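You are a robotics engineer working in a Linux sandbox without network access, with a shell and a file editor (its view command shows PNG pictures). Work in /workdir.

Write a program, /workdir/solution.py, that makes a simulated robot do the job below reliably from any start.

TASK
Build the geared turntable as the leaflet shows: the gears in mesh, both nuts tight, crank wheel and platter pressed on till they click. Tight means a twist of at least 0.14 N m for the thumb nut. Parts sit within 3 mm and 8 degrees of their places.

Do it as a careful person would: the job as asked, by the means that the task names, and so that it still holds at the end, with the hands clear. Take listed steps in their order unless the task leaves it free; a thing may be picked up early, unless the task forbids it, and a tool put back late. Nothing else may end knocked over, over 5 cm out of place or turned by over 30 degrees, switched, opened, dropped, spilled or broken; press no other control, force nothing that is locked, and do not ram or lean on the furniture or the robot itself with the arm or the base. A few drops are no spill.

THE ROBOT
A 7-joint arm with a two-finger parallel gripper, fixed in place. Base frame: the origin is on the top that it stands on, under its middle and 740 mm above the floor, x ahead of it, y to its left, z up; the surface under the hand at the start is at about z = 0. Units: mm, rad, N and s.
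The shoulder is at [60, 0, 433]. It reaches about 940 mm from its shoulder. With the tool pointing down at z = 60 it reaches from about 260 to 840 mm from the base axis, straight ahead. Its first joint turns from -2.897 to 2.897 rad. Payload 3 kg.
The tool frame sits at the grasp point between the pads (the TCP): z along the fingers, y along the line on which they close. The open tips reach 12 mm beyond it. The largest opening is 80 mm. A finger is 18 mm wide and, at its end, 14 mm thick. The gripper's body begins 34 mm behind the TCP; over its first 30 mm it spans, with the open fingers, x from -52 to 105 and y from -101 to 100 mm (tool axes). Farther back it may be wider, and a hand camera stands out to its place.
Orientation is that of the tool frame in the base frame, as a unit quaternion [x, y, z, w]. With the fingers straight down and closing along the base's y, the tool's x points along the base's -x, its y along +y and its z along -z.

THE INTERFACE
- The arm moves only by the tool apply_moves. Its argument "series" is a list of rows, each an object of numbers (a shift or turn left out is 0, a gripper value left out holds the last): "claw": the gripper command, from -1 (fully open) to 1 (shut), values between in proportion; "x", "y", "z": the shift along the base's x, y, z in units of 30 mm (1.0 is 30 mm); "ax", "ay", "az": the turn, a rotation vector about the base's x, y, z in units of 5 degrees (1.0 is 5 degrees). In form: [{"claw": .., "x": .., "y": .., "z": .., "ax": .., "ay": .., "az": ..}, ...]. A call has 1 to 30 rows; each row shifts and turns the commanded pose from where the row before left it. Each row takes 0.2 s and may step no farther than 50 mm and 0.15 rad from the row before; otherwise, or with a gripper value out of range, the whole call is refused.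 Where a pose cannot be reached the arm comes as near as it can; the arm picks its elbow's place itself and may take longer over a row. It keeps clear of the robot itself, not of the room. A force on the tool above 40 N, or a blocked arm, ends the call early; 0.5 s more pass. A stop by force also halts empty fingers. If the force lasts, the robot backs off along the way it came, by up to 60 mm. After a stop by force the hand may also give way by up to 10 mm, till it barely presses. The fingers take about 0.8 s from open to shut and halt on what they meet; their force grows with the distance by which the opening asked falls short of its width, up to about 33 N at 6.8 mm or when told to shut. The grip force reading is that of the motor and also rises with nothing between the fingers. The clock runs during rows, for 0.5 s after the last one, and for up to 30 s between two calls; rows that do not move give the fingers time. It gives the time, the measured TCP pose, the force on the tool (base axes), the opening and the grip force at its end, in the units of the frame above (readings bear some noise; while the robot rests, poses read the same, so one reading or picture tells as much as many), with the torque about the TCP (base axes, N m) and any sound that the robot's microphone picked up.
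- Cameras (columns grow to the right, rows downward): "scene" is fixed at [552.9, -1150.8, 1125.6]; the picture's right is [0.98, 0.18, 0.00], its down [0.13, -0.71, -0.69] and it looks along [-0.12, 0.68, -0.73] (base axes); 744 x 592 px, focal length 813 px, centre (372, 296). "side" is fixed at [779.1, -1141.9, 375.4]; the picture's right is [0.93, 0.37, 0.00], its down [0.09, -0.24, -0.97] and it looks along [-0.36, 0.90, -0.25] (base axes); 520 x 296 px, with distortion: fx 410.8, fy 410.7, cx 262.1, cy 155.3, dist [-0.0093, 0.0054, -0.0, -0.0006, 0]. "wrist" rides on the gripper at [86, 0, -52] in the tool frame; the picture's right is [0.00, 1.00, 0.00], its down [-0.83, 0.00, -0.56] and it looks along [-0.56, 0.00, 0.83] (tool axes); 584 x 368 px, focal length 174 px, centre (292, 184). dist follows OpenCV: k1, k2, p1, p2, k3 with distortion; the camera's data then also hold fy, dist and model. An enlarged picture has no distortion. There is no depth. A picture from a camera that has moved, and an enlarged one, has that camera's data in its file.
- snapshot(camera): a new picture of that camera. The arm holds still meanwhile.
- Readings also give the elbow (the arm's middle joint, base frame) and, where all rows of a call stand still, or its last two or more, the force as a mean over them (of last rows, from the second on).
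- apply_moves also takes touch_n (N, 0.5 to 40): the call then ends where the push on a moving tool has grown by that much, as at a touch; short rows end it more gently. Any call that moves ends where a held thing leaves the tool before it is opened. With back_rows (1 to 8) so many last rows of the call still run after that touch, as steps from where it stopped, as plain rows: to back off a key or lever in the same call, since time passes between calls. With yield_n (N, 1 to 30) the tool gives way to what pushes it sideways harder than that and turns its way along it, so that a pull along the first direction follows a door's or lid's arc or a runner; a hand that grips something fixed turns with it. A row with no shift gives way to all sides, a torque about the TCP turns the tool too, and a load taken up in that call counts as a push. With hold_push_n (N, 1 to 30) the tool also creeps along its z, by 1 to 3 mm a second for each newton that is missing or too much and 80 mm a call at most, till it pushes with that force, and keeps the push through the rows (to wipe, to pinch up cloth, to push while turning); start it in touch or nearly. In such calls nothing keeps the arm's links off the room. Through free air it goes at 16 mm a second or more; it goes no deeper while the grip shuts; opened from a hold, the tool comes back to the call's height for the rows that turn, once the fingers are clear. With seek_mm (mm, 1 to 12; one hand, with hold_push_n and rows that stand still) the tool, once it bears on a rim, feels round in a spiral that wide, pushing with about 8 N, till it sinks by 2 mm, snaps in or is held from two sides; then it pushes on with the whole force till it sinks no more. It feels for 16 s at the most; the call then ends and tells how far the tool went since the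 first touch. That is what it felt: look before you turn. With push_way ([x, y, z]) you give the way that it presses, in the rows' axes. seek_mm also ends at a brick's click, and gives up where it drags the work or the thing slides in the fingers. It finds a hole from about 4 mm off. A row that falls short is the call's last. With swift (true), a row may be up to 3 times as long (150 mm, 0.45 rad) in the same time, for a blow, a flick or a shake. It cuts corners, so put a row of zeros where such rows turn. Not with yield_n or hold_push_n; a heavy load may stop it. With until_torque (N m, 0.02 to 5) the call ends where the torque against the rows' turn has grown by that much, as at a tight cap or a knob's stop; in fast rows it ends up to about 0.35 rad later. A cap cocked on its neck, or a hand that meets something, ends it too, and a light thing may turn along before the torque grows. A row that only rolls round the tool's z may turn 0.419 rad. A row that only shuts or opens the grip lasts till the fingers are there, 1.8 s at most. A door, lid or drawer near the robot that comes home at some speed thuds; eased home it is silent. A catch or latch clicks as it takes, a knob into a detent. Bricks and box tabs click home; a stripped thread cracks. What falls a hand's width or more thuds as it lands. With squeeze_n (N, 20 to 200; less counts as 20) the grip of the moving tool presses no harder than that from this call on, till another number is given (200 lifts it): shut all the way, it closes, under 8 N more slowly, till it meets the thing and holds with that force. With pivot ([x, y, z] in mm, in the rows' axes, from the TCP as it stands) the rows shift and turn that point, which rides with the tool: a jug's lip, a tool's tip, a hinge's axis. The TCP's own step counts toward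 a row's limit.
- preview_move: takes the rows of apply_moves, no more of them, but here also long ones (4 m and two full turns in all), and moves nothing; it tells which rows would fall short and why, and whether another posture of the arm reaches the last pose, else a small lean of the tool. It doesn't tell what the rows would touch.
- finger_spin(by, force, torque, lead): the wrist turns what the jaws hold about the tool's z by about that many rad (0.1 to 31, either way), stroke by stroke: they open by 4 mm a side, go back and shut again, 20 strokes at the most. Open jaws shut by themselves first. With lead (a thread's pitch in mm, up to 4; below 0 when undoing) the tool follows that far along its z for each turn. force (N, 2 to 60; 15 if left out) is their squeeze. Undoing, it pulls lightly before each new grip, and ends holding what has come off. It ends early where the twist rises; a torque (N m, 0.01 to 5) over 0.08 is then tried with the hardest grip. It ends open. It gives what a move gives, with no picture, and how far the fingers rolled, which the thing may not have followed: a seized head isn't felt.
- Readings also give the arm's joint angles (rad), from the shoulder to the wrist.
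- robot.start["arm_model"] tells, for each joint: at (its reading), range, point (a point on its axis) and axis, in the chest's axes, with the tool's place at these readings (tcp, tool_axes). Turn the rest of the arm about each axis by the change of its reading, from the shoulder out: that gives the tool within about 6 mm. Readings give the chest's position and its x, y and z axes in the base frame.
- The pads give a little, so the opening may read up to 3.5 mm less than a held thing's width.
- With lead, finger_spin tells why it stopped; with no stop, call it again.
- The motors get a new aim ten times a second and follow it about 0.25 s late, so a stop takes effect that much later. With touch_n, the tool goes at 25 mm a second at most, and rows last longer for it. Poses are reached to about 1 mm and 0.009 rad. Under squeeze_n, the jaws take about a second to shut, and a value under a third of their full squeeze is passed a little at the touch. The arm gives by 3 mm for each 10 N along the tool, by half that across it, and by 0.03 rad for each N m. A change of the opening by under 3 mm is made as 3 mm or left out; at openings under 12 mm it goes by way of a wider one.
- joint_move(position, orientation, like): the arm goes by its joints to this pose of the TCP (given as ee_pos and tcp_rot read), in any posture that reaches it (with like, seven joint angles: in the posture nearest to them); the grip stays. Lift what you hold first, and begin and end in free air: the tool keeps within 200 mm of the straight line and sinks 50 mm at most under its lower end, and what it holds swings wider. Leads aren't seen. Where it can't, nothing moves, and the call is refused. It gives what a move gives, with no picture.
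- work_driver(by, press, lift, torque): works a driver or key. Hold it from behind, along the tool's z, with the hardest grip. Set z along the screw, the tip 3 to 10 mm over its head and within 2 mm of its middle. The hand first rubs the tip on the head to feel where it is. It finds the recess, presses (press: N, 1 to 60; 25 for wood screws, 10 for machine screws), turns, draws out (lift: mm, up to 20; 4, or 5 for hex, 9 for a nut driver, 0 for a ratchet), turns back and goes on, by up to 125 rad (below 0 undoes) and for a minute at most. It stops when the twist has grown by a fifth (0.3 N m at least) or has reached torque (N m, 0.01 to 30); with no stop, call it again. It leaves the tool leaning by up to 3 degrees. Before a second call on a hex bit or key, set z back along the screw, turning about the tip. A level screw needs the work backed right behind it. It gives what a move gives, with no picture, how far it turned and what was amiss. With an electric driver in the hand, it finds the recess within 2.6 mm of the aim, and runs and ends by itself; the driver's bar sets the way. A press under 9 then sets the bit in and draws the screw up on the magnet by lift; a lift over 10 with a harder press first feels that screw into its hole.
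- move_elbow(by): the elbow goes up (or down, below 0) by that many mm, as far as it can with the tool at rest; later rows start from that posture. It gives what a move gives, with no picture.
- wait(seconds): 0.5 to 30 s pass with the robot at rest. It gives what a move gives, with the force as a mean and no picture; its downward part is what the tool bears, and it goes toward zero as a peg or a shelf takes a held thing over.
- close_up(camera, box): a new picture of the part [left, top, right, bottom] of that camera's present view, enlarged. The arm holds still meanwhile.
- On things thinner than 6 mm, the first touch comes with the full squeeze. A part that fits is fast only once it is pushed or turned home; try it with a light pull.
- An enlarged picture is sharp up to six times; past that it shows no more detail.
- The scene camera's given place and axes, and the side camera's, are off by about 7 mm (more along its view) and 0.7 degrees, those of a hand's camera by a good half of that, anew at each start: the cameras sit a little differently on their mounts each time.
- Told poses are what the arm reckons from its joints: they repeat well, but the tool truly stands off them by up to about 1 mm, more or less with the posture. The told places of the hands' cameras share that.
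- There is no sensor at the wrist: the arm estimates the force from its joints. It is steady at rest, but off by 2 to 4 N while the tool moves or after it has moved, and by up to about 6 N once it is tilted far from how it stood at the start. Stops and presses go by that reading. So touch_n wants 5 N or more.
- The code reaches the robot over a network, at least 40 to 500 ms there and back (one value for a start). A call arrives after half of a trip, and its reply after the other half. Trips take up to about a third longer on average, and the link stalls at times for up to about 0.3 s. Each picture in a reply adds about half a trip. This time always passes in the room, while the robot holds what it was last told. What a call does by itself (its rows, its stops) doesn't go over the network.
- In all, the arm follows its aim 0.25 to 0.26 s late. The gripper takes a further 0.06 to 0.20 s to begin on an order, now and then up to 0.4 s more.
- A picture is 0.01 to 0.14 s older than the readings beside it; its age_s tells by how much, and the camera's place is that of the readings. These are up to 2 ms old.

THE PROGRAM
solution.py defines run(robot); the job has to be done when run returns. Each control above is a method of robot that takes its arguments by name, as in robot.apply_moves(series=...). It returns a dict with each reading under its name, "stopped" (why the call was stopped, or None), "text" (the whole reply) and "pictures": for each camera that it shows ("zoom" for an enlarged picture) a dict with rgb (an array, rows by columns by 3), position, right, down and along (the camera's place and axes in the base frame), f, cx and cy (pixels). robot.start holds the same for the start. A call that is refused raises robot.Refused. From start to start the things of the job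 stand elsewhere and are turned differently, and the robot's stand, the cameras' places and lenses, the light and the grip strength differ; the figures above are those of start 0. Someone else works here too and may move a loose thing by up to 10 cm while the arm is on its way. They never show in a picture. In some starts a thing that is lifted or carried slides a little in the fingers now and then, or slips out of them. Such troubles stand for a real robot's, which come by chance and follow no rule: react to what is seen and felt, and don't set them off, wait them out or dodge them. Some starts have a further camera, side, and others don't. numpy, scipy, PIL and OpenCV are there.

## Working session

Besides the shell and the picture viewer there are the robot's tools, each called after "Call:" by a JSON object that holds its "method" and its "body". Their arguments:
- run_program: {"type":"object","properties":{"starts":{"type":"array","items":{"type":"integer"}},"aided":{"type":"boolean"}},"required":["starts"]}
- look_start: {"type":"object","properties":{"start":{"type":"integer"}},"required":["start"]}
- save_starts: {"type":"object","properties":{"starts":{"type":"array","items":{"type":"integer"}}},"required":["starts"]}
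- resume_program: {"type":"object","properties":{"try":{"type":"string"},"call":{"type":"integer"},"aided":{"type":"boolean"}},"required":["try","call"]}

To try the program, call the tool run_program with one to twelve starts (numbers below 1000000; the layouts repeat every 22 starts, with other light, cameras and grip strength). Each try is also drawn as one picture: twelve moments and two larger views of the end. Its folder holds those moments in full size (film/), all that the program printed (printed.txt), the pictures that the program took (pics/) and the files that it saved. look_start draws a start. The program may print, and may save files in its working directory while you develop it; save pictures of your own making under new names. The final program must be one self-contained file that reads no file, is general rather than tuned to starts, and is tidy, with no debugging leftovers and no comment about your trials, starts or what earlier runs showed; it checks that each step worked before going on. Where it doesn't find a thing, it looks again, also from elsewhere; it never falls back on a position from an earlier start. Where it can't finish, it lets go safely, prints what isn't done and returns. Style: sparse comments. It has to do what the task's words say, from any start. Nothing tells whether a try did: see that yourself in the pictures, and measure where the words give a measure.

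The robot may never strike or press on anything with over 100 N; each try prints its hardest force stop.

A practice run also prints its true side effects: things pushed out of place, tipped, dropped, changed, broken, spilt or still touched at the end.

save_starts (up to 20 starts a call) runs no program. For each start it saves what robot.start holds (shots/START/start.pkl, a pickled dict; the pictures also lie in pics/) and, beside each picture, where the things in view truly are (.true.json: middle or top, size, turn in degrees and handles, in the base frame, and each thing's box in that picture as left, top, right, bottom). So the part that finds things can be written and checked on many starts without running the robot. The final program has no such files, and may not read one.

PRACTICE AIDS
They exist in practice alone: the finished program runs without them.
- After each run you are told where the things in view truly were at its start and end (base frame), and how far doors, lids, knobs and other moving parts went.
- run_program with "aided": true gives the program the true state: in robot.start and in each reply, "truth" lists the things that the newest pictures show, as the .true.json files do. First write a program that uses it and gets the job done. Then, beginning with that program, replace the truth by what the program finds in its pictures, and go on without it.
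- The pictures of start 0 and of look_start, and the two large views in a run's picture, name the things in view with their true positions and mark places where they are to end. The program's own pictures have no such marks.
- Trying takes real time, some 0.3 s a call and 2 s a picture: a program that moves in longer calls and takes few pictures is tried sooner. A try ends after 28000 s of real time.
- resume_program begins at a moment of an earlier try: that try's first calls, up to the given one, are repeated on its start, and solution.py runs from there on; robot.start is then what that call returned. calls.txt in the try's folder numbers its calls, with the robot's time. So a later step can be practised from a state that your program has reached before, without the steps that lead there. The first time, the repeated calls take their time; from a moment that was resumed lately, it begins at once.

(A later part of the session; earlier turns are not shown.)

View /workdir/pics/scenes_0.png

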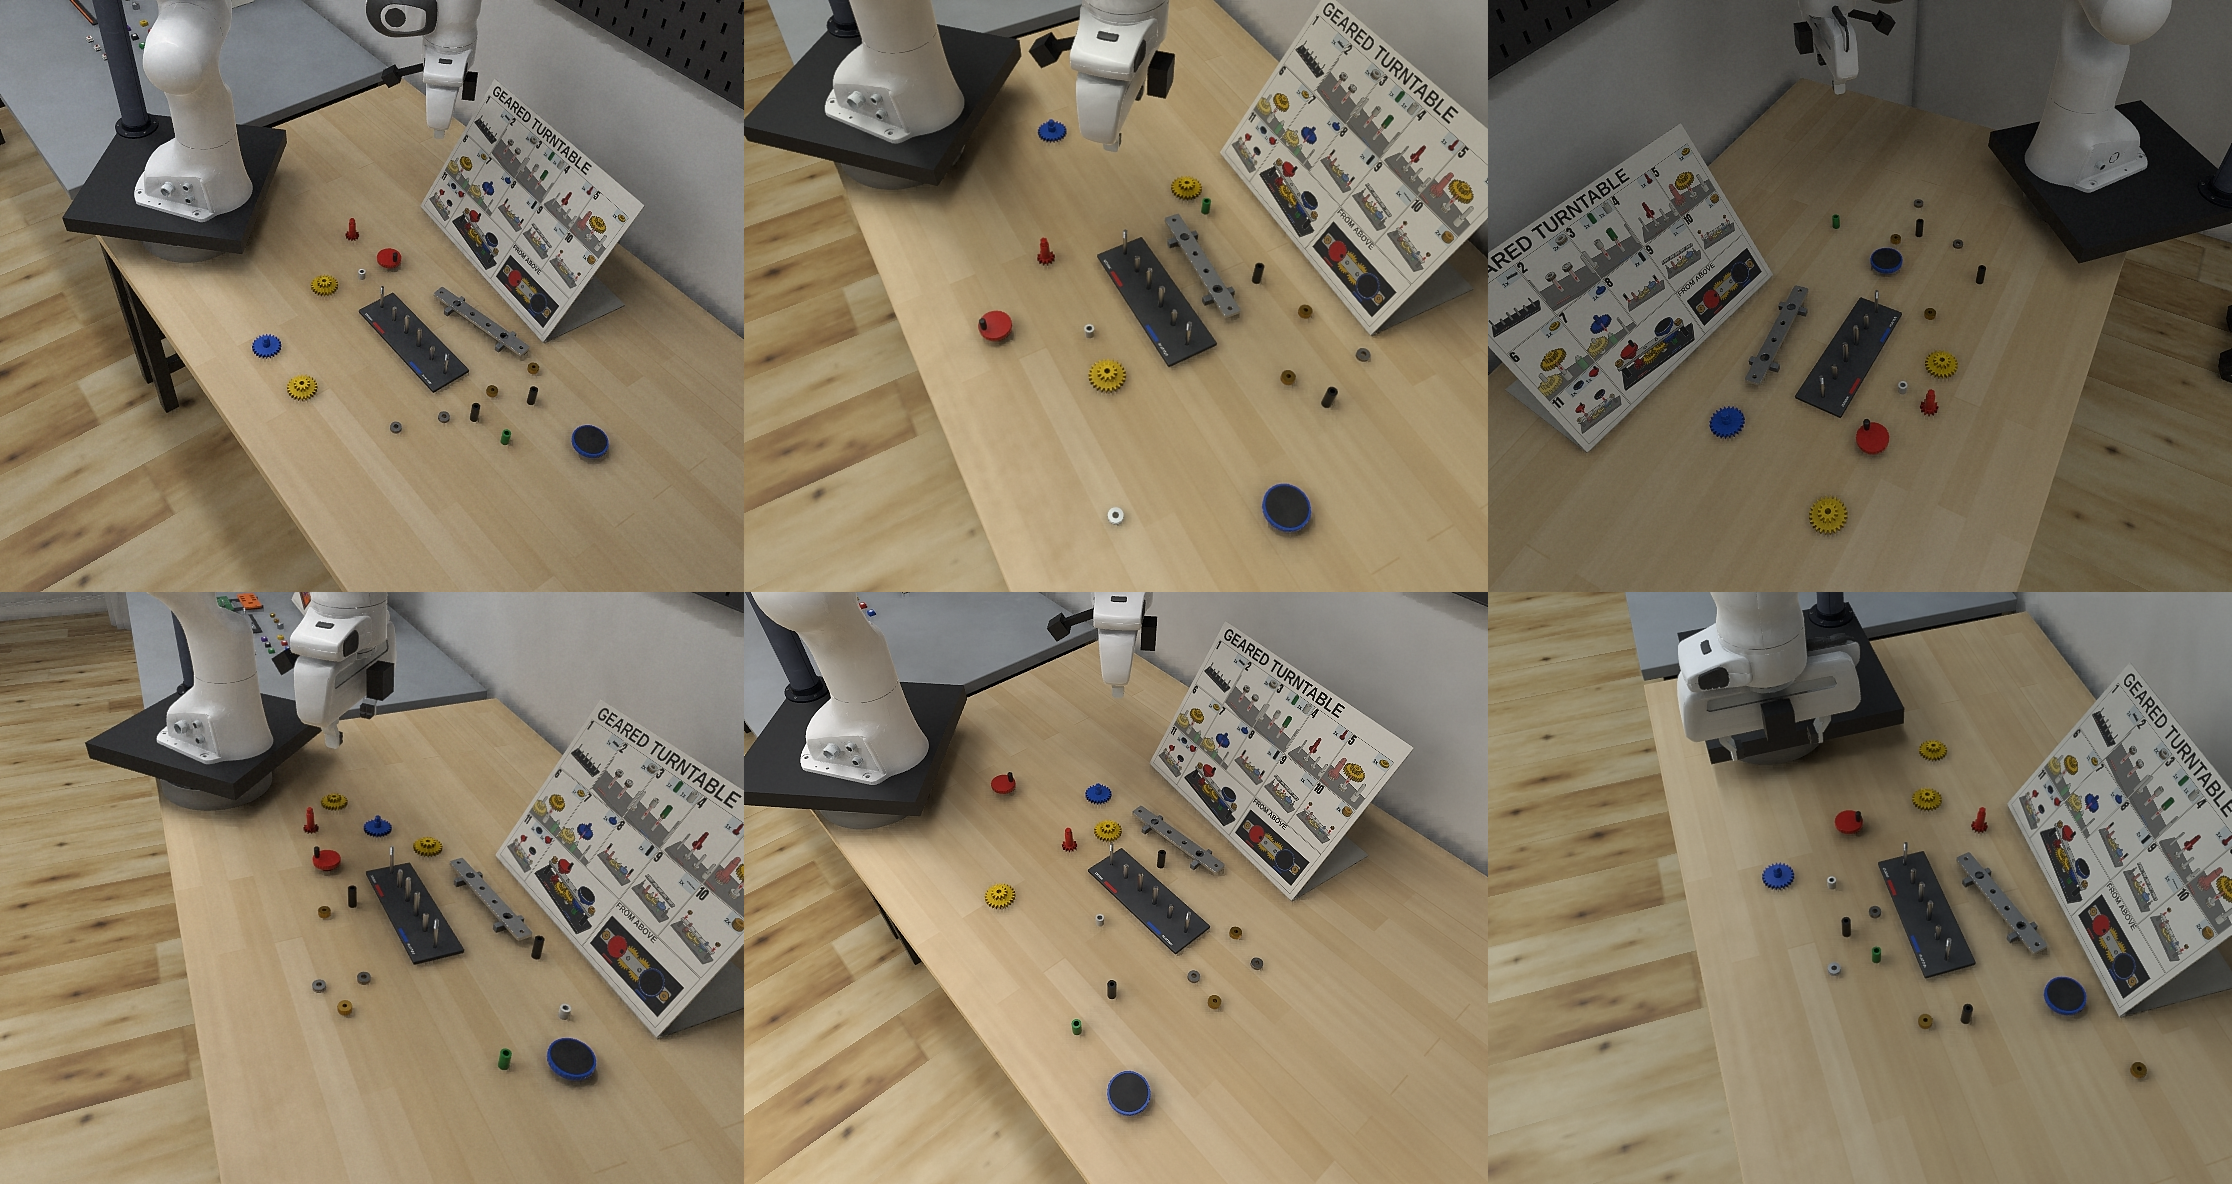

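View /workdir/pics/scenes_6.png

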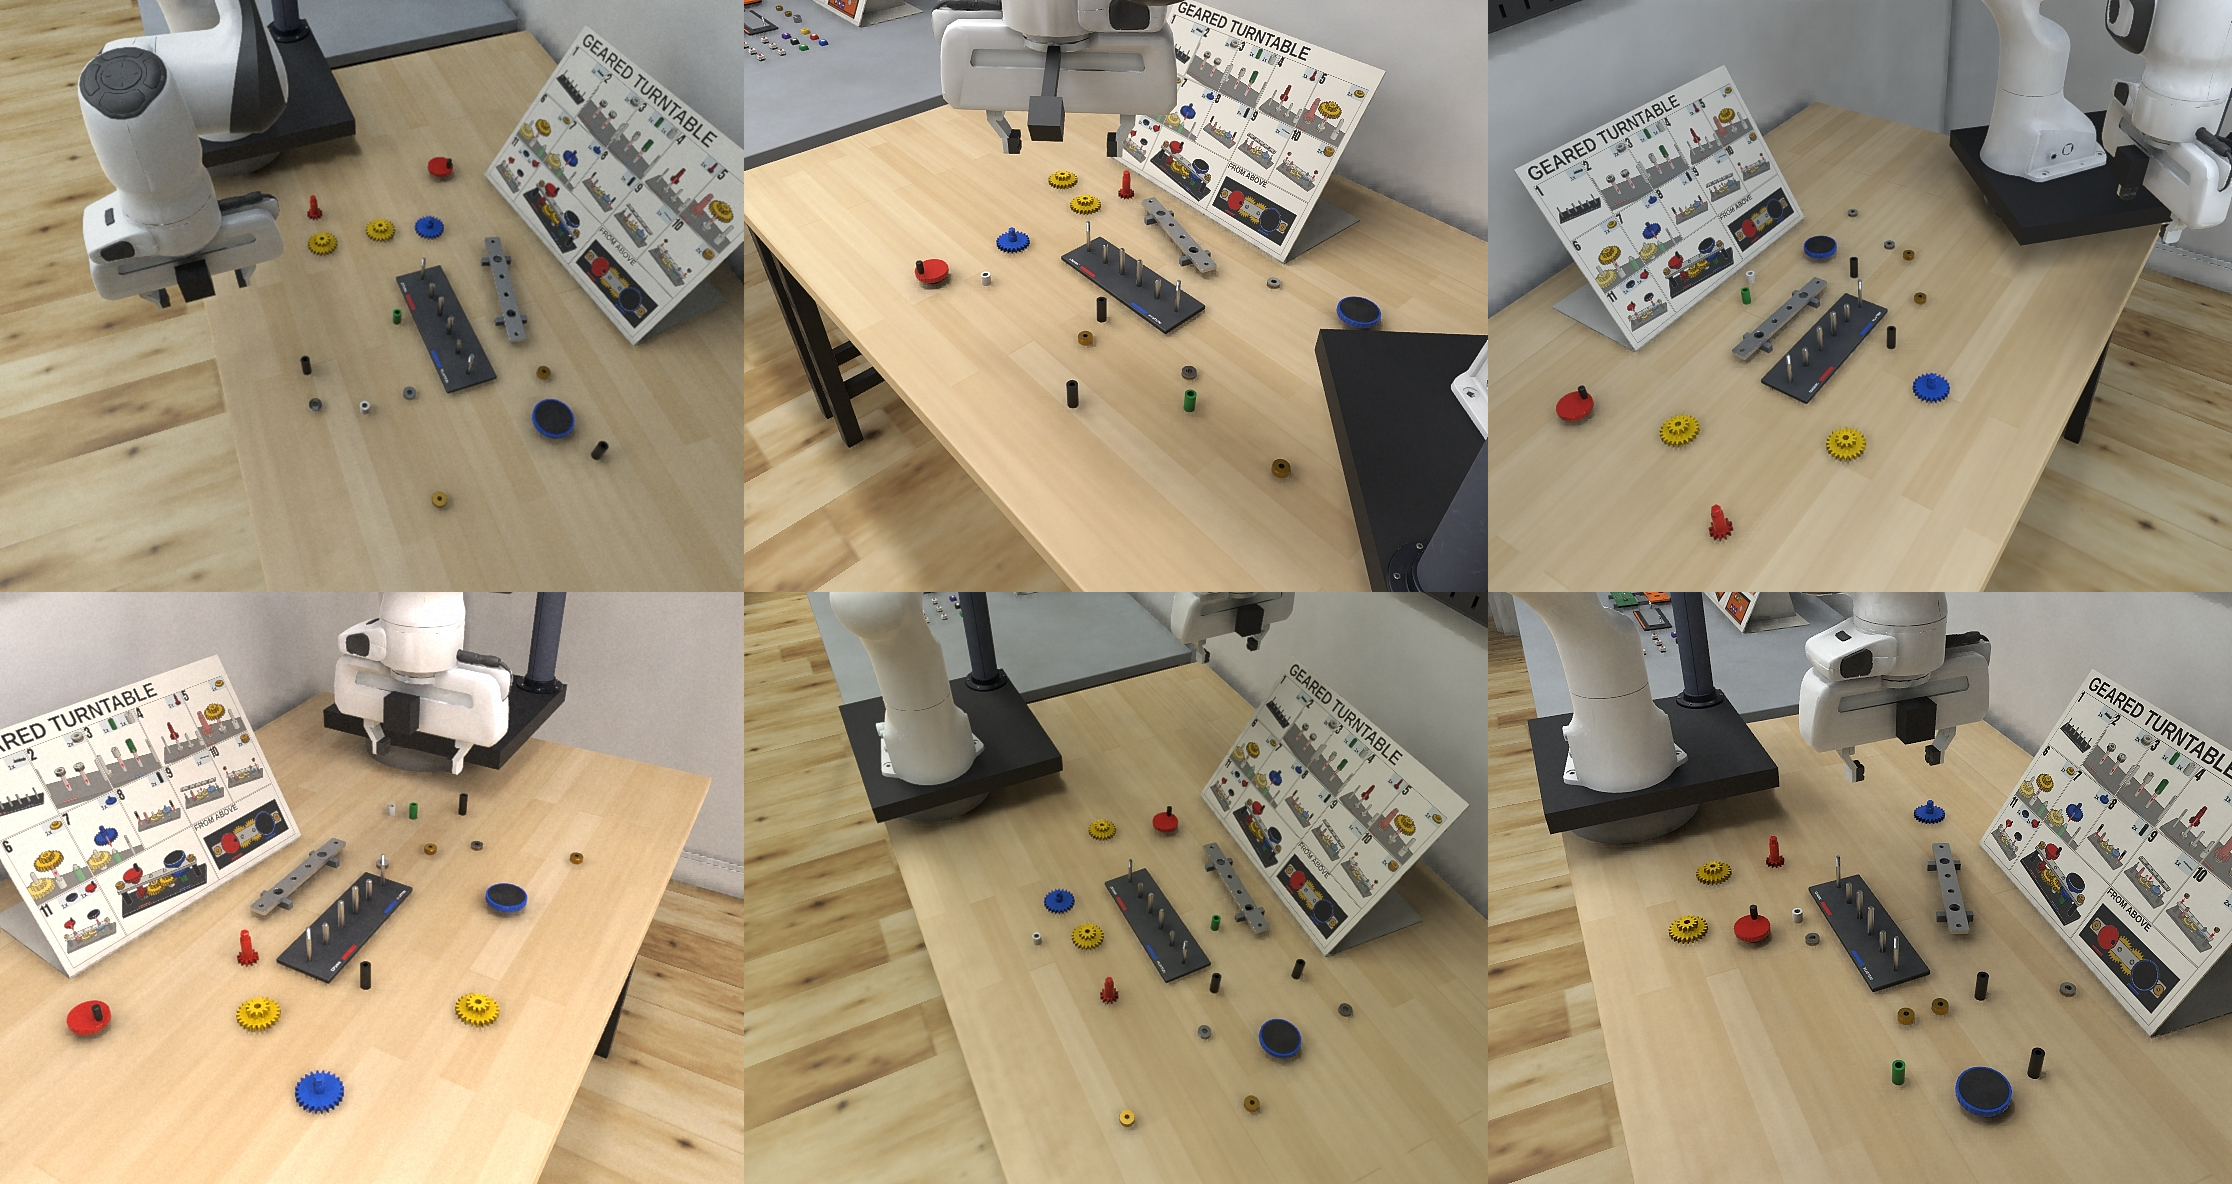

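View /workdir/pics/scenes_12.png

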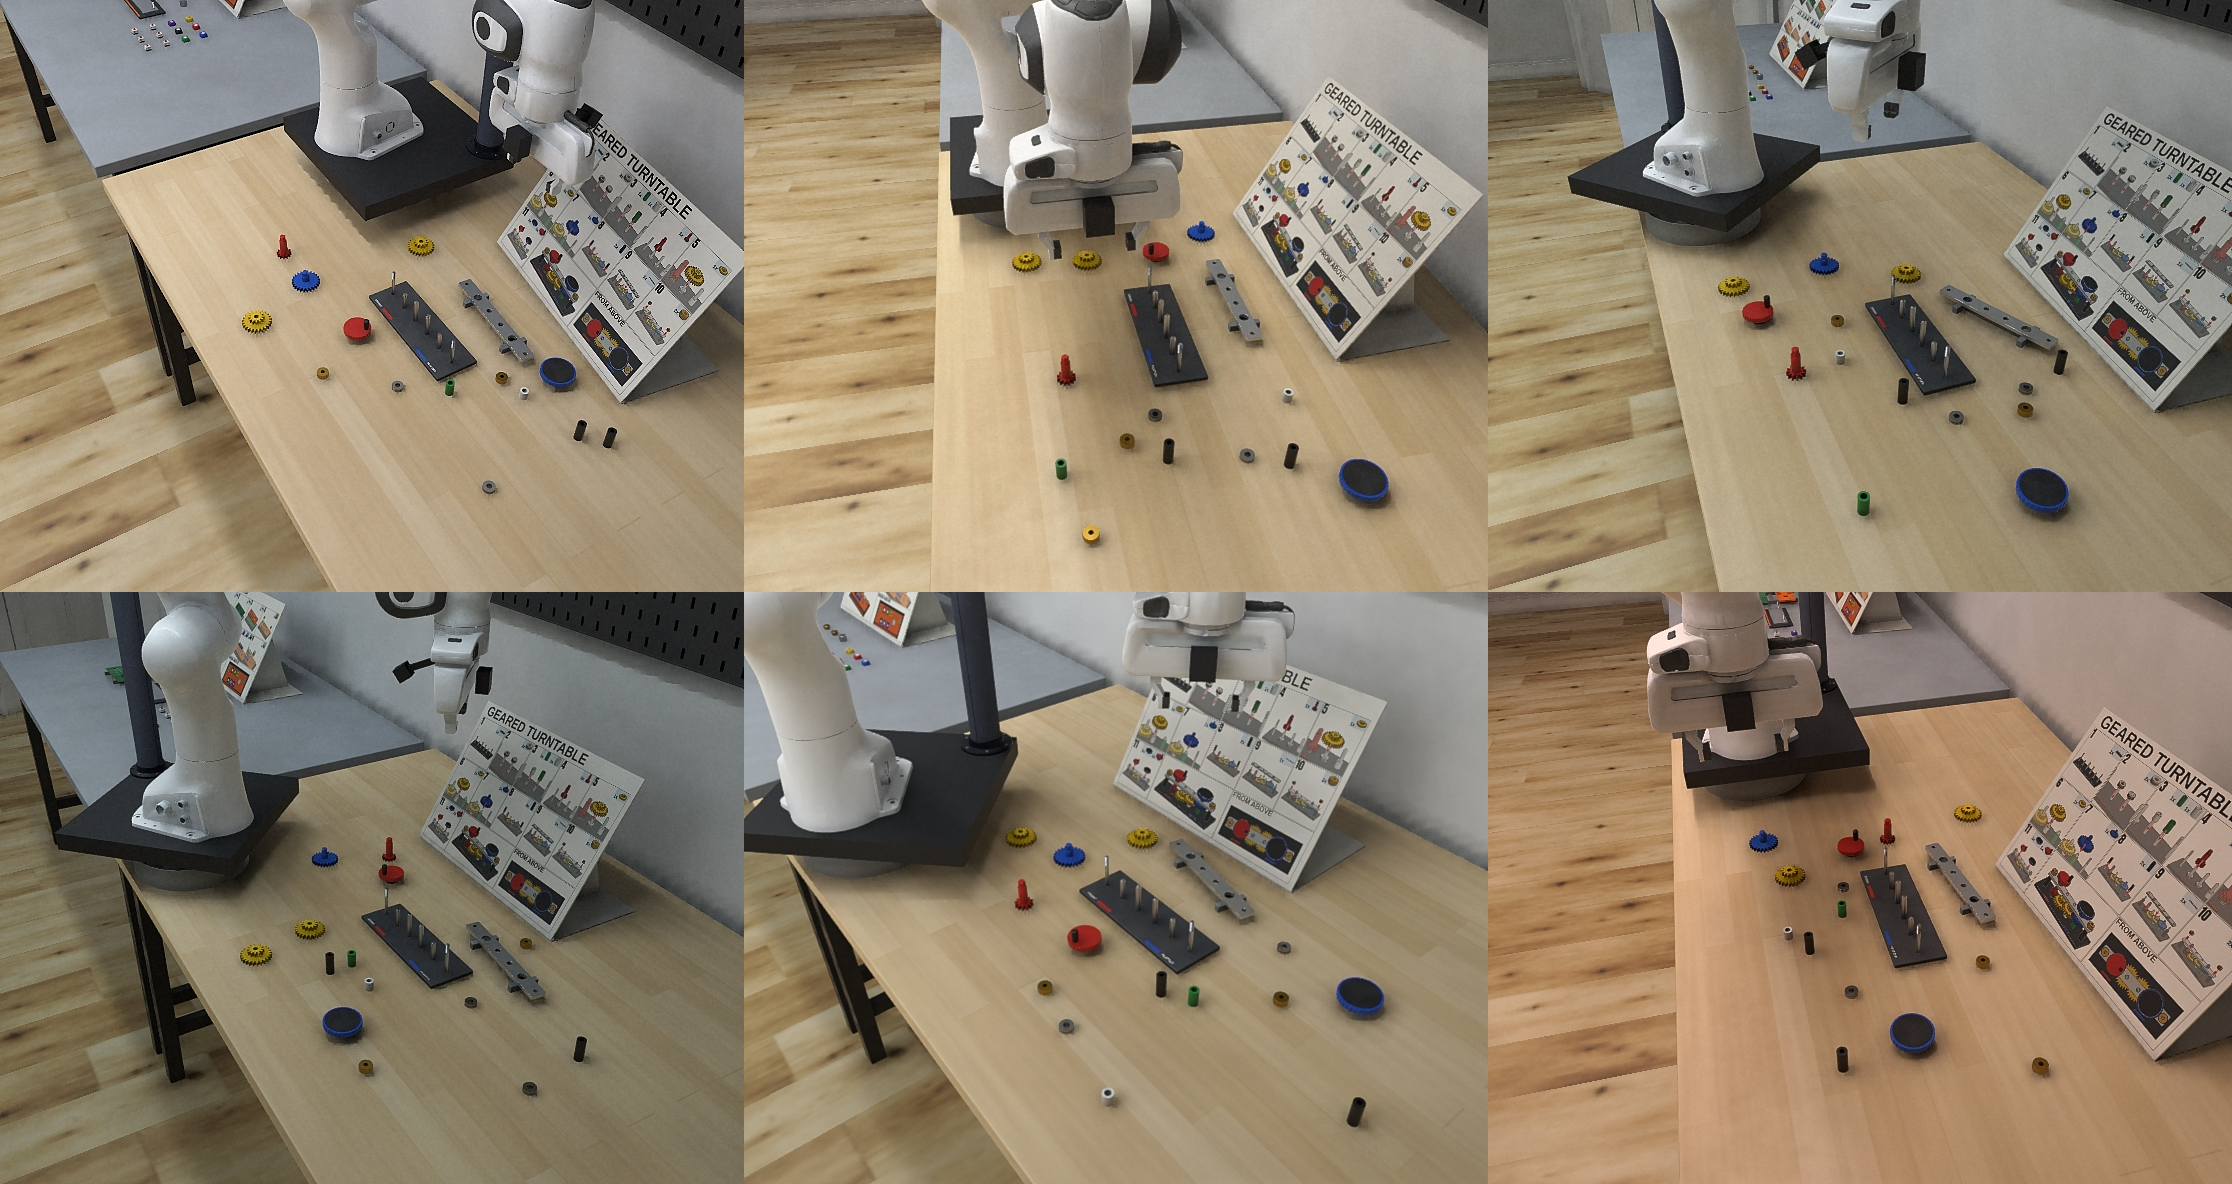

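View /workdir/pics/scenes_18.png

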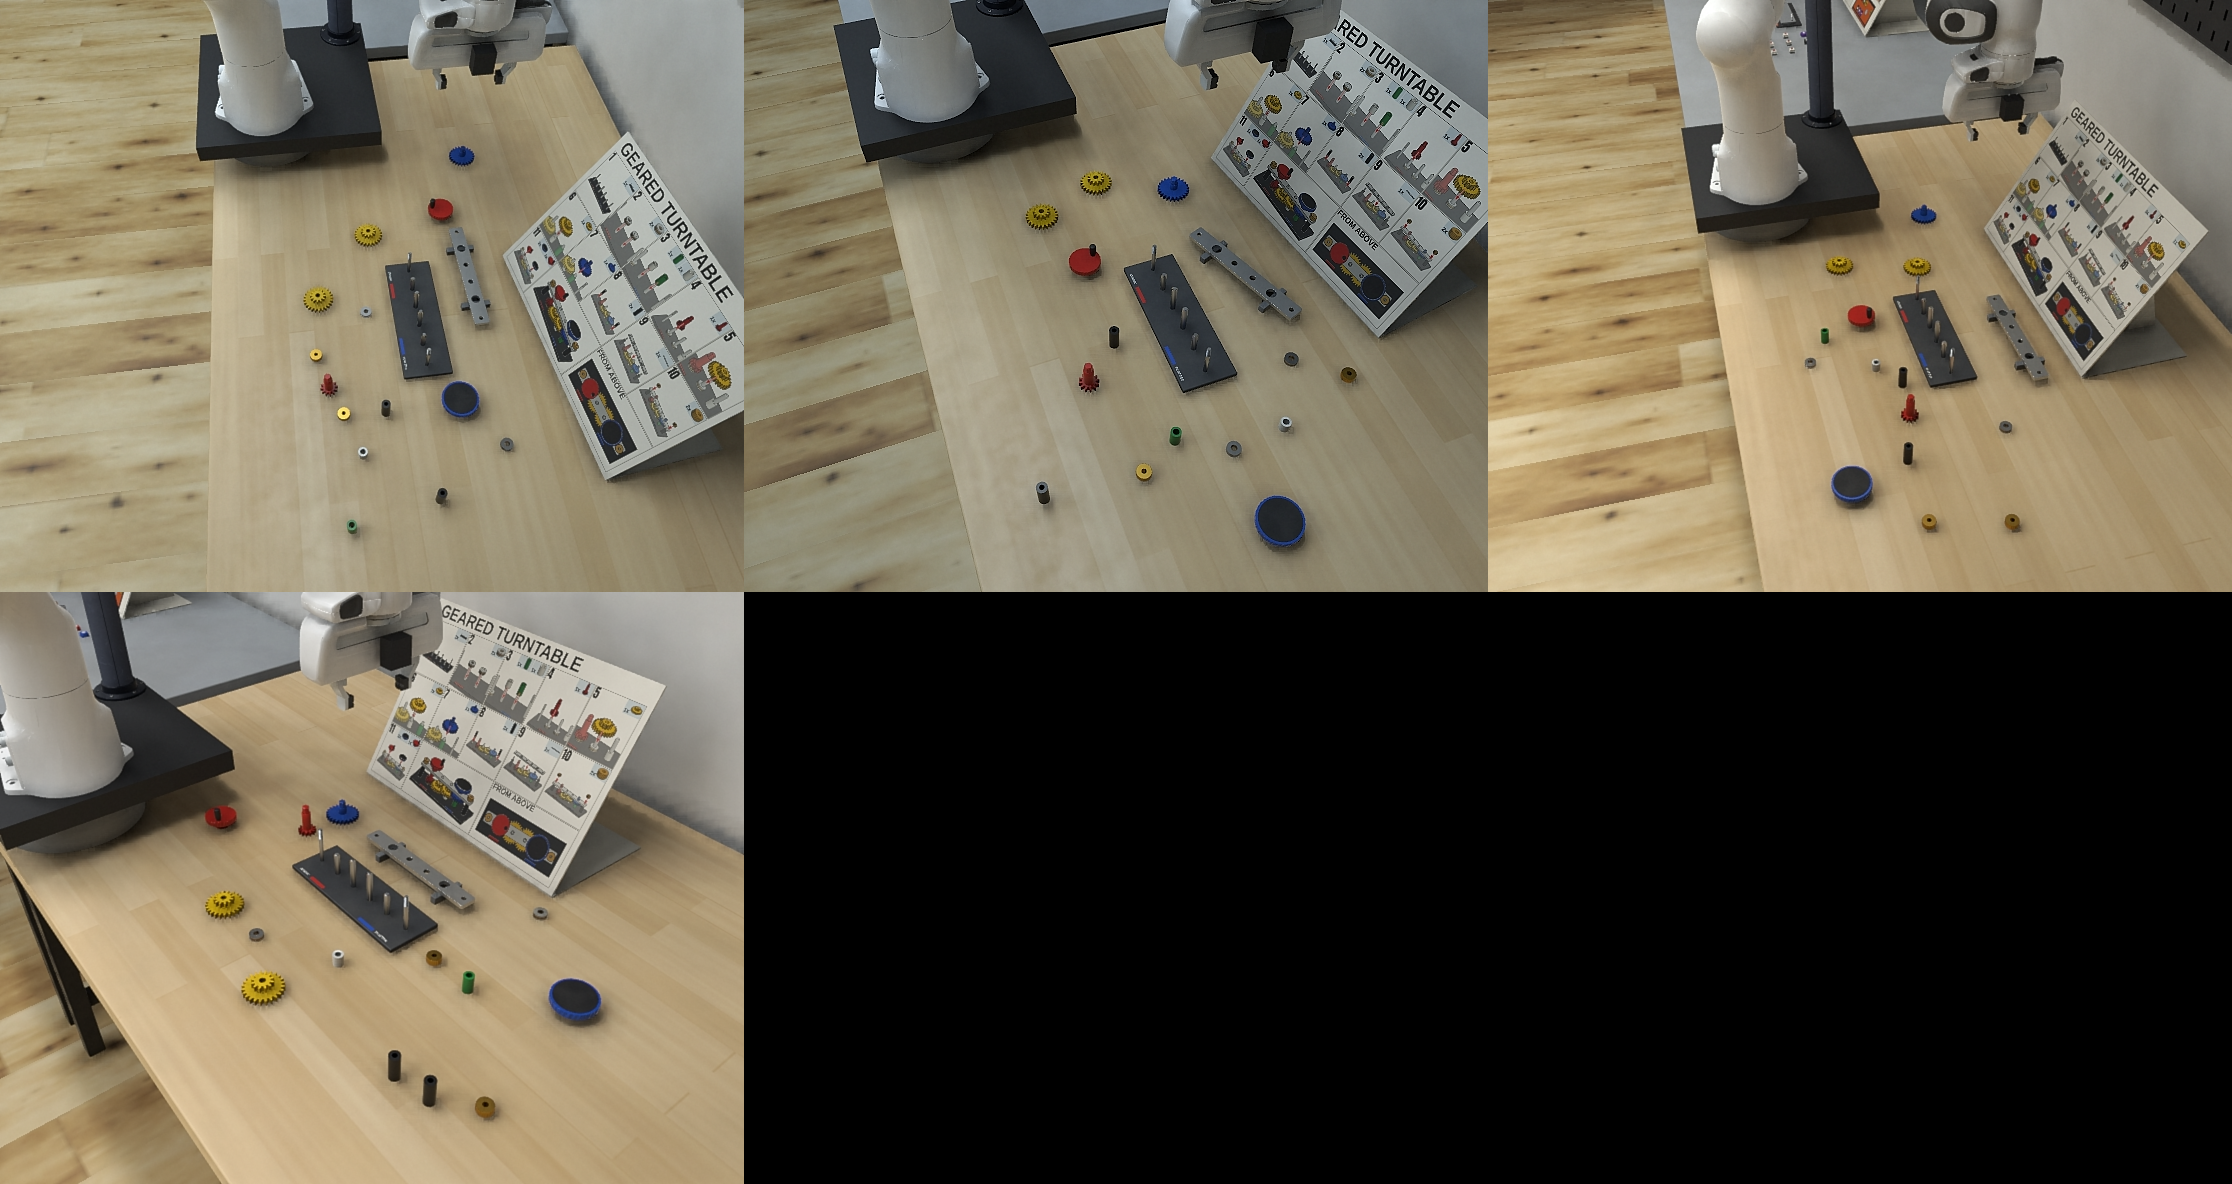

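```bash
cd /workdir; cat > solution.py <<'E'
import numpy as np
from PIL import Image
def run(robot):
    import json
    print(json.dumps(robot.start.get('truth'))[:6000])
    def z(name,cam,box):
        r=robot.close_up(camera=cam,box=box)
        p=r['pictures']['zoom']
        print(name,p['rgb'].shape,{k:v for k,v in p.items() if k!='rgb'}, r['time'], list(r.keys()), list(r['pictures']))
        Image.fromarray(p['rgb']).save(name+'.png')
    z('l0','scene',[10,60,310,390])
    for i,b in enumerate([[20,130,140,230],[90,90,210,190],[150,70,270,170],[10,210,130,310],[90,170,210,270],[170,140,290,240],[30,290,150,390],[110,230,230,330],[190,190,310,290]]):
        z(f'l{i+1}','scene',b)
    z('base','scene',[250,240,430,400])
    z('w','wrist',[200,100,400,260])
    print(r if 0 else '')
E
```

```text
(no output)
```

Call:
{"method": "run_program", "body": {"starts": [9], "aided": true}}

```text
start 9: the program crashed; ended at 0 s after 1 calls; force stops 0; side effects: none; picture: runs/003_start9/film.png
truly, at the start (base frame, mm): thrust bearing middle [284.0, 242.0, 4.0], turned 8.0 degrees; bridge pillar middle [198.0, 178.0, 18.0], turned -99.0 degrees; thrust bearing middle [402.0, 139.0, 4.0], turned -89.0 degrees; bridge pillar middle [639.0, 249.0, 18.0], turned -175.0 degrees; short spacer middle [260.0, 75.0, 8.0], turned -173.0 degrees; long spacer middle [251.0, 113.0, 13.0], turned 26.0 degrees; drive gear middle [673.0, 94.0, 24.0], turned 121.0 degrees; double gear middle [746.0, 166.0, 9.0], turned 10.0 degrees; double gear middle [611.0, 385.0, 9.0], turned 159.0 degrees; platter gear middle [804.0, 290.0, 15.0], turned 159.0 degrees; gear bridge middle [498.0, 56.0, 15.0], turned 179.0 degrees; thumb nut middle [333.0, 185.0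, 6.0], turned 11.0 degrees; thumb nut middle [244.0, 389.0, 6.0], turned 54.0 degrees; crank wheel middle [856.0, 10.0, 20.0], turned 97.0 degrees; platter middle [403.0, 337.0, 10.0], turned -12.0 degrees; turntable base middle [550.0, 170.0, 32.0], turned 180.0 degrees
truly, at the end (base frame, mm): thrust bearing middle [284.0, 242.0, 4.0], turned 8.0 degrees; bridge pillar middle [198.0, 178.0, 18.0], turned -99.0 degrees; thrust bearing middle [402.0, 139.0, 4.0], turned -89.0 degrees; bridge pillar middle [639.0, 249.0, 18.0], turned -175.0 degrees; short spacer middle [260.0, 75.0, 8.0], turned -173.0 degrees; long spacer middle [251.0, 113.0, 13.0], turned 26.0 degrees; drive gear middle [673.0, 94.0, 24.0], turned 121.0 degrees; double gear middle [746.0, 166.0, 9.0], turned 10.0 degrees; double gear middle [611.0, 385.0, 9.0], turned 159.0 degrees; platter gear middle [804.0, 290.0, 15.0], turned 159.0 degrees; gear bridge middle [498.0, 56.0, 15.0], turned 179.0 degrees; thumb nut middle [333.0, 185.0, 6.0], turned 11.0 degrees; thumb nut middle [244.0, 389.0, 6.0], turned 54.0 degrees; crank wheel middle [856.0, 10.0, 20.0], turned 97.0 degrees; platter middle [403.0, 337.0, 10.0], turned -12.0 degrees; turntable base middle [550.0, 170.0, 32.0], turned 180.0 degrees
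earing", "centre": [402.0, 139.0, 4.0], "size": [19.0, 19.0, 7.0], "yaw": -89.0, "tilt": 0, "foot_top_z": [0.0, 7.0]}, {"name": "bridge pillar", "centre": [639.0, 249.0, 18.0], "size": [14.0, 14.0, 35.0], "yaw": -175.0, "tilt": 0, "foot_top_z": [0.0, 35.0]}, {"name": "short spacer", "centre": [260.0, 75.0, 8.0], "size": [14.0, 14.0, 16.0], "yaw": -173.0, "tilt": 0, "foot_top_z": [0.0, 16.0]}, {"name": "long spacer", "centre": [251.0, 113.0, 13.0], "size": [14.0, 14.0, 25.0], "yaw": 26.0, "tilt": 0, "foot_top_z": [0.0, 25.0]}, {"name": "drive gear", "centre": [673.0, 94.0, 24.0], "size": [28.0, 28.0, 47.0], "yaw": 121.0, "tilt": 0, "foot_top_z": [0.0, 47.0]}, {"name": "double gear", "centre": [746.0, 166.0, 9.0], "size": [52.0, 52.0, 17.0], "yaw": 10.0, "tilt": 0, "foot_top_z": [0.0, 17.0]}, {"name": "double gear", "centre": [611.0, 385.0, 9.0], "size": [52.0, 52.0, 17.0], "yaw": 159.0, "tilt": 0, "foot_top_z": [0.0, 17.0]}, {"name": "platter gear", "centre": [804.0, 290.0, 15.0], "size": [52.0, 52.0, 29.0], "yaw": 159.0, "tilt": 0, "foot_top_z": [0.0, 29.0]}, {"name": "gear bridge", "centre": [498.0, 56.0, 15.0], "size": [206.0, 26.0, 6.0], "yaw": 179.0, "tilt": 0, "foot_top_z": [12.0, 18.0]}, {"name": "thumb nut", "centre": [333.0, 185.0, 6.0], "size": [20.0, 20.0, 11.0], "yaw": 11.0, "tilt": 0, "foot_top_z": [0.0, 11.0]}, {"name": "thumb nut", "centre": [244.0, 389.0, 6.0], "size": [20.0, 20.0, 11.0], "yaw": 54.0, "tilt": 0, "foot_top_z": [0.0, 11.0]}, {"name": "crank wheel", "centre": [856.0, 10.0, 20.0], "size": [48.0, 48.0, 40.0], "yaw": 97.0, "tilt": 0, "foot_top_z": [0.0, 40.0]}, {"name": "platter", "centre": [403.0, 337.0, 10.0], "size": [58.0, 58.0, 20.0], "yaw": -12.0, "tilt": 0, "foot_top_z": [0.0, 20.0]}, {"name": "turntable base", "centre": [550.0, 170.0, 32.0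], "size": [224.0, 80.0, 64.0], "yaw": 180.0, "tilt": 0, "foot_top_z": [0.0, 64.0]}]
Traceback (most recent call last):
  File "solution.py", line 11, in run
    z('l0','scene',[10,60,310,390])
    ~^^^^^^^^^^^^^^^^^^^^^^^^^^^^^^
  File "solution.py", line 9, in z
    print(name,p['rgb'].shape,{k:v for k,v in p.items() if k!='rgb'}, r['time'], list(r.keys()), list(r['pictures']))
                                                                      ~^^^^^^^^
KeyError: 'time'
```

```bash
cd /workdir; sed -i "s/, r\['time'\]//" solution.py; sed -i "/json.dumps/d" solution.py; ls -R runs
```

```text
runs:
003_start9

runs/003_start9:
calls.txt
film
film.png
pics
printed.txt
solution.py

runs/003_start9/film:
00_0s.png
01_0s.png
02_0s.png
03_0s.png
04_0s.png
05_0s.png
06_0s.png
07_0s.png
08_0s.png
09_0s.png
10_0s.png
11_0s.png

runs/003_start9/pics:
000_scene.json
000_scene.png
000_side.json
000_side.png
000_wrist.json
000_wrist.png
001_zoom.json
001_zoom.png
```

Call:
{"method": "run_program", "body": {"starts": [9], "aided": true}}

```text
start 9: the program ran to its end; ended at 4 s after 12 calls; force stops 0; side effects: none; picture: runs/004_start9/film.png
truly, at the start (base frame, mm): thrust bearing middle [284.0, 242.0, 4.0], turned 8.0 degrees; bridge pillar middle [198.0, 178.0, 18.0], turned -99.0 degrees; thrust bearing middle [402.0, 139.0, 4.0], turned -89.0 degrees; bridge pillar middle [639.0, 249.0, 18.0], turned -175.0 degrees; short spacer middle [260.0, 75.0, 8.0], turned -173.0 degrees; long spacer middle [251.0, 113.0, 13.0], turned 26.0 degrees; drive gear middle [673.0, 94.0, 24.0], turned 121.0 degrees; double gear middle [746.0, 166.0, 9.0], turned 10.0 degrees; double gear middle [611.0, 385.0, 9.0], turned 159.0 degrees; platter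 gear middle [804.0, 290.0, 15.0], turned 159.0 degrees; gear bridge middle [498.0, 56.0, 15.0], turned 179.0 degrees; thumb nut middle [333.0, 185.0, 6.0], turned 11.0 degrees; thumb nut middle [244.0, 389.0, 6.0], turned 54.0 degrees; crank wheel middle [856.0, 10.0, 20.0], turned 97.0 degrees; platter middle [403.0, 337.0, 10.0], turned -12.0 degrees; turntable base middle [550.0, 170.0, 32.0], turned 180.0 degrees
truly, at the end (base frame, mm): thrust bearing middle [284.0, 242.0, 4.0], turned 8.0 degrees; bridge pillar middle [198.0, 178.0, 18.0], turned -99.0 degrees; thrust bearing middle [402.0, 139.0, 4.0], turned -89.0 degrees; bridge pillar middle [639.0, 249.0, 18.0], turned -175.0 degrees; short spacer middle [260.0, 75.0, 8.0], turned -173.0 degrees; long spacer middle [251.0, 113.0, 13.0], turned 26.0 degrees; drive gear middle [673.0, 94.0, 24.0], turned 121.0 degrees; double gear middle [746.0, 166.0, 9.0], turned 10.0 degrees; double gear middle [611.0, 385.0, 9.0], turned 159.0 degrees; platter gear middle [804.0, 290.0, 15.0], turned 159.0 degrees; gear bridge middle [498.0, 56.0, 15.0], turned 179.0 degrees; thumb nut middle [333.0, 185.0, 6.0], turned 11.0 degrees; thumb nut middle [244.0, 389.0, 6.0], turned 54.0 degrees; crank wheel middle [856.0, 10.0, 20.0], turned 97.0 degrees; platter middle [403.0, 337.0, 10.0], turned -12.0 degrees; turntable base middle [550.0, 170.0, 32.0], turned 180.0 degrees
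th', 'pictures'] ['zoom']
l5 (592, 744, 3) {'position': array([1205.6,  582.2,  632.9]), 'right': array([-0.4973,  0.8676,  0.    ]), 'down': array([ 0.511 ,  0.2929, -0.8081]), 'along': array([-0.7011, -0.4019, -0.589 ]), 'f': 4356.6, 'cx': 1686.2, 'cy': 745.9, 'age_s': 0.045} ['stopped', 'text', '5.92 times; it has an f, cx and cy of its own', 'truth', 'pictures'] ['zoom']
l6 (592, 744, 3) {'position': array([1205.6,  582.2,  632.9]), 'right': array([-0.4973,  0.8676,  0.    ]), 'down': array([ 0.511 ,  0.2929, -0.8081]), 'along': array([-0.7011, -0.4019, -0.589 ]), 'f': 4356.6, 'cx': 1212.6, 'cy': 923.5, 'age_s': 0.039} ['stopped', 'text', '5.92 times; it has an f, cx and cy of its own', 'truth', 'pictures'] ['zoom']
l7 (592, 744, 3) {'position': array([1205.6,  582.2,  632.9]), 'right': array([-0.4973,  0.8676,  0.    ]), 'down': array([ 0.511 ,  0.2929, -0.8081]), 'along': array([-0.7011, -0.4019, -0.589 ]), 'f': 4356.6, 'cx': 2041.4, 'cy': 35.5, 'age_s': 0.033} ['stopped', 'text', '5.92 times; it has an f, cx and cy of its own', 'truth', 'pictures'] ['zoom']
l8 (592, 744, 3) {'position': array([1205.6,  582.2,  632.9]), 'right': array([-0.4973,  0.8676,  0.    ]), 'down': array([ 0.511 ,  0.2929, -0.8081]), 'along': array([-0.7011, -0.4019, -0.589 ]), 'f': 4356.6, 'cx': 1567.8, 'cy': 390.7, 'age_s': 0.037} ['stopped', 'text', '5.92 times; it has an f, cx and cy of its own', 'truth', 'pictures'] ['zoom']
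l9 (592, 744, 3) {'position': array([1205.6,  582.2,  632.9]), 'right': array([-0.4973,  0.8676,  0.    ]), 'down': array([ 0.511 ,  0.2929, -0.8081]), 'along': array([-0.7011, -0.4019, -0.589 ]), 'f': 4356.6, 'cx': 1094.2, 'cy': 627.5, 'age_s': 0.021} ['stopped', 'text', '5.92 times; it has an f, cx and cy of its own', 'truth', 'pictures'] ['zoom']
base (592, 744, 3) {'position': array([1205.6,  582.2,  632.9]), 'right': array([-0.4973,  0.8676,  0.    ]), 'down': array([ 0.511 ,  0.2929, -0.8081]), 'along': array([-0.7011, -0.4019, -0.589 ]), 'f': 2722.9, 'cx': 490.4, 'cy': 207.2, 'age_s': 0.015} ['stopped', 'text', '3.70 times; it has an f, cx and cy of its own', 'truth', 'pictures'] ['zoom']
w (368, 584, 3) {'position': array([419. , 240.3, 307.7]), 'right': array([-5.e-04,  1.e+00,  2.e-04]), 'down': array([8.272e-01, 3.000e-04, 5.619e-01]), 'along': array([ 5.619e-01,  4.000e-04, -8.272e-01]), 'f': 401.4, 'cx': 273.6, 'cy': 193.2, 'age_s': 0.036} ['stopped', 'text', '2.30 times; it has an f, cx and cy of its own', 'truth', 'pictures'] ['zoom']
```

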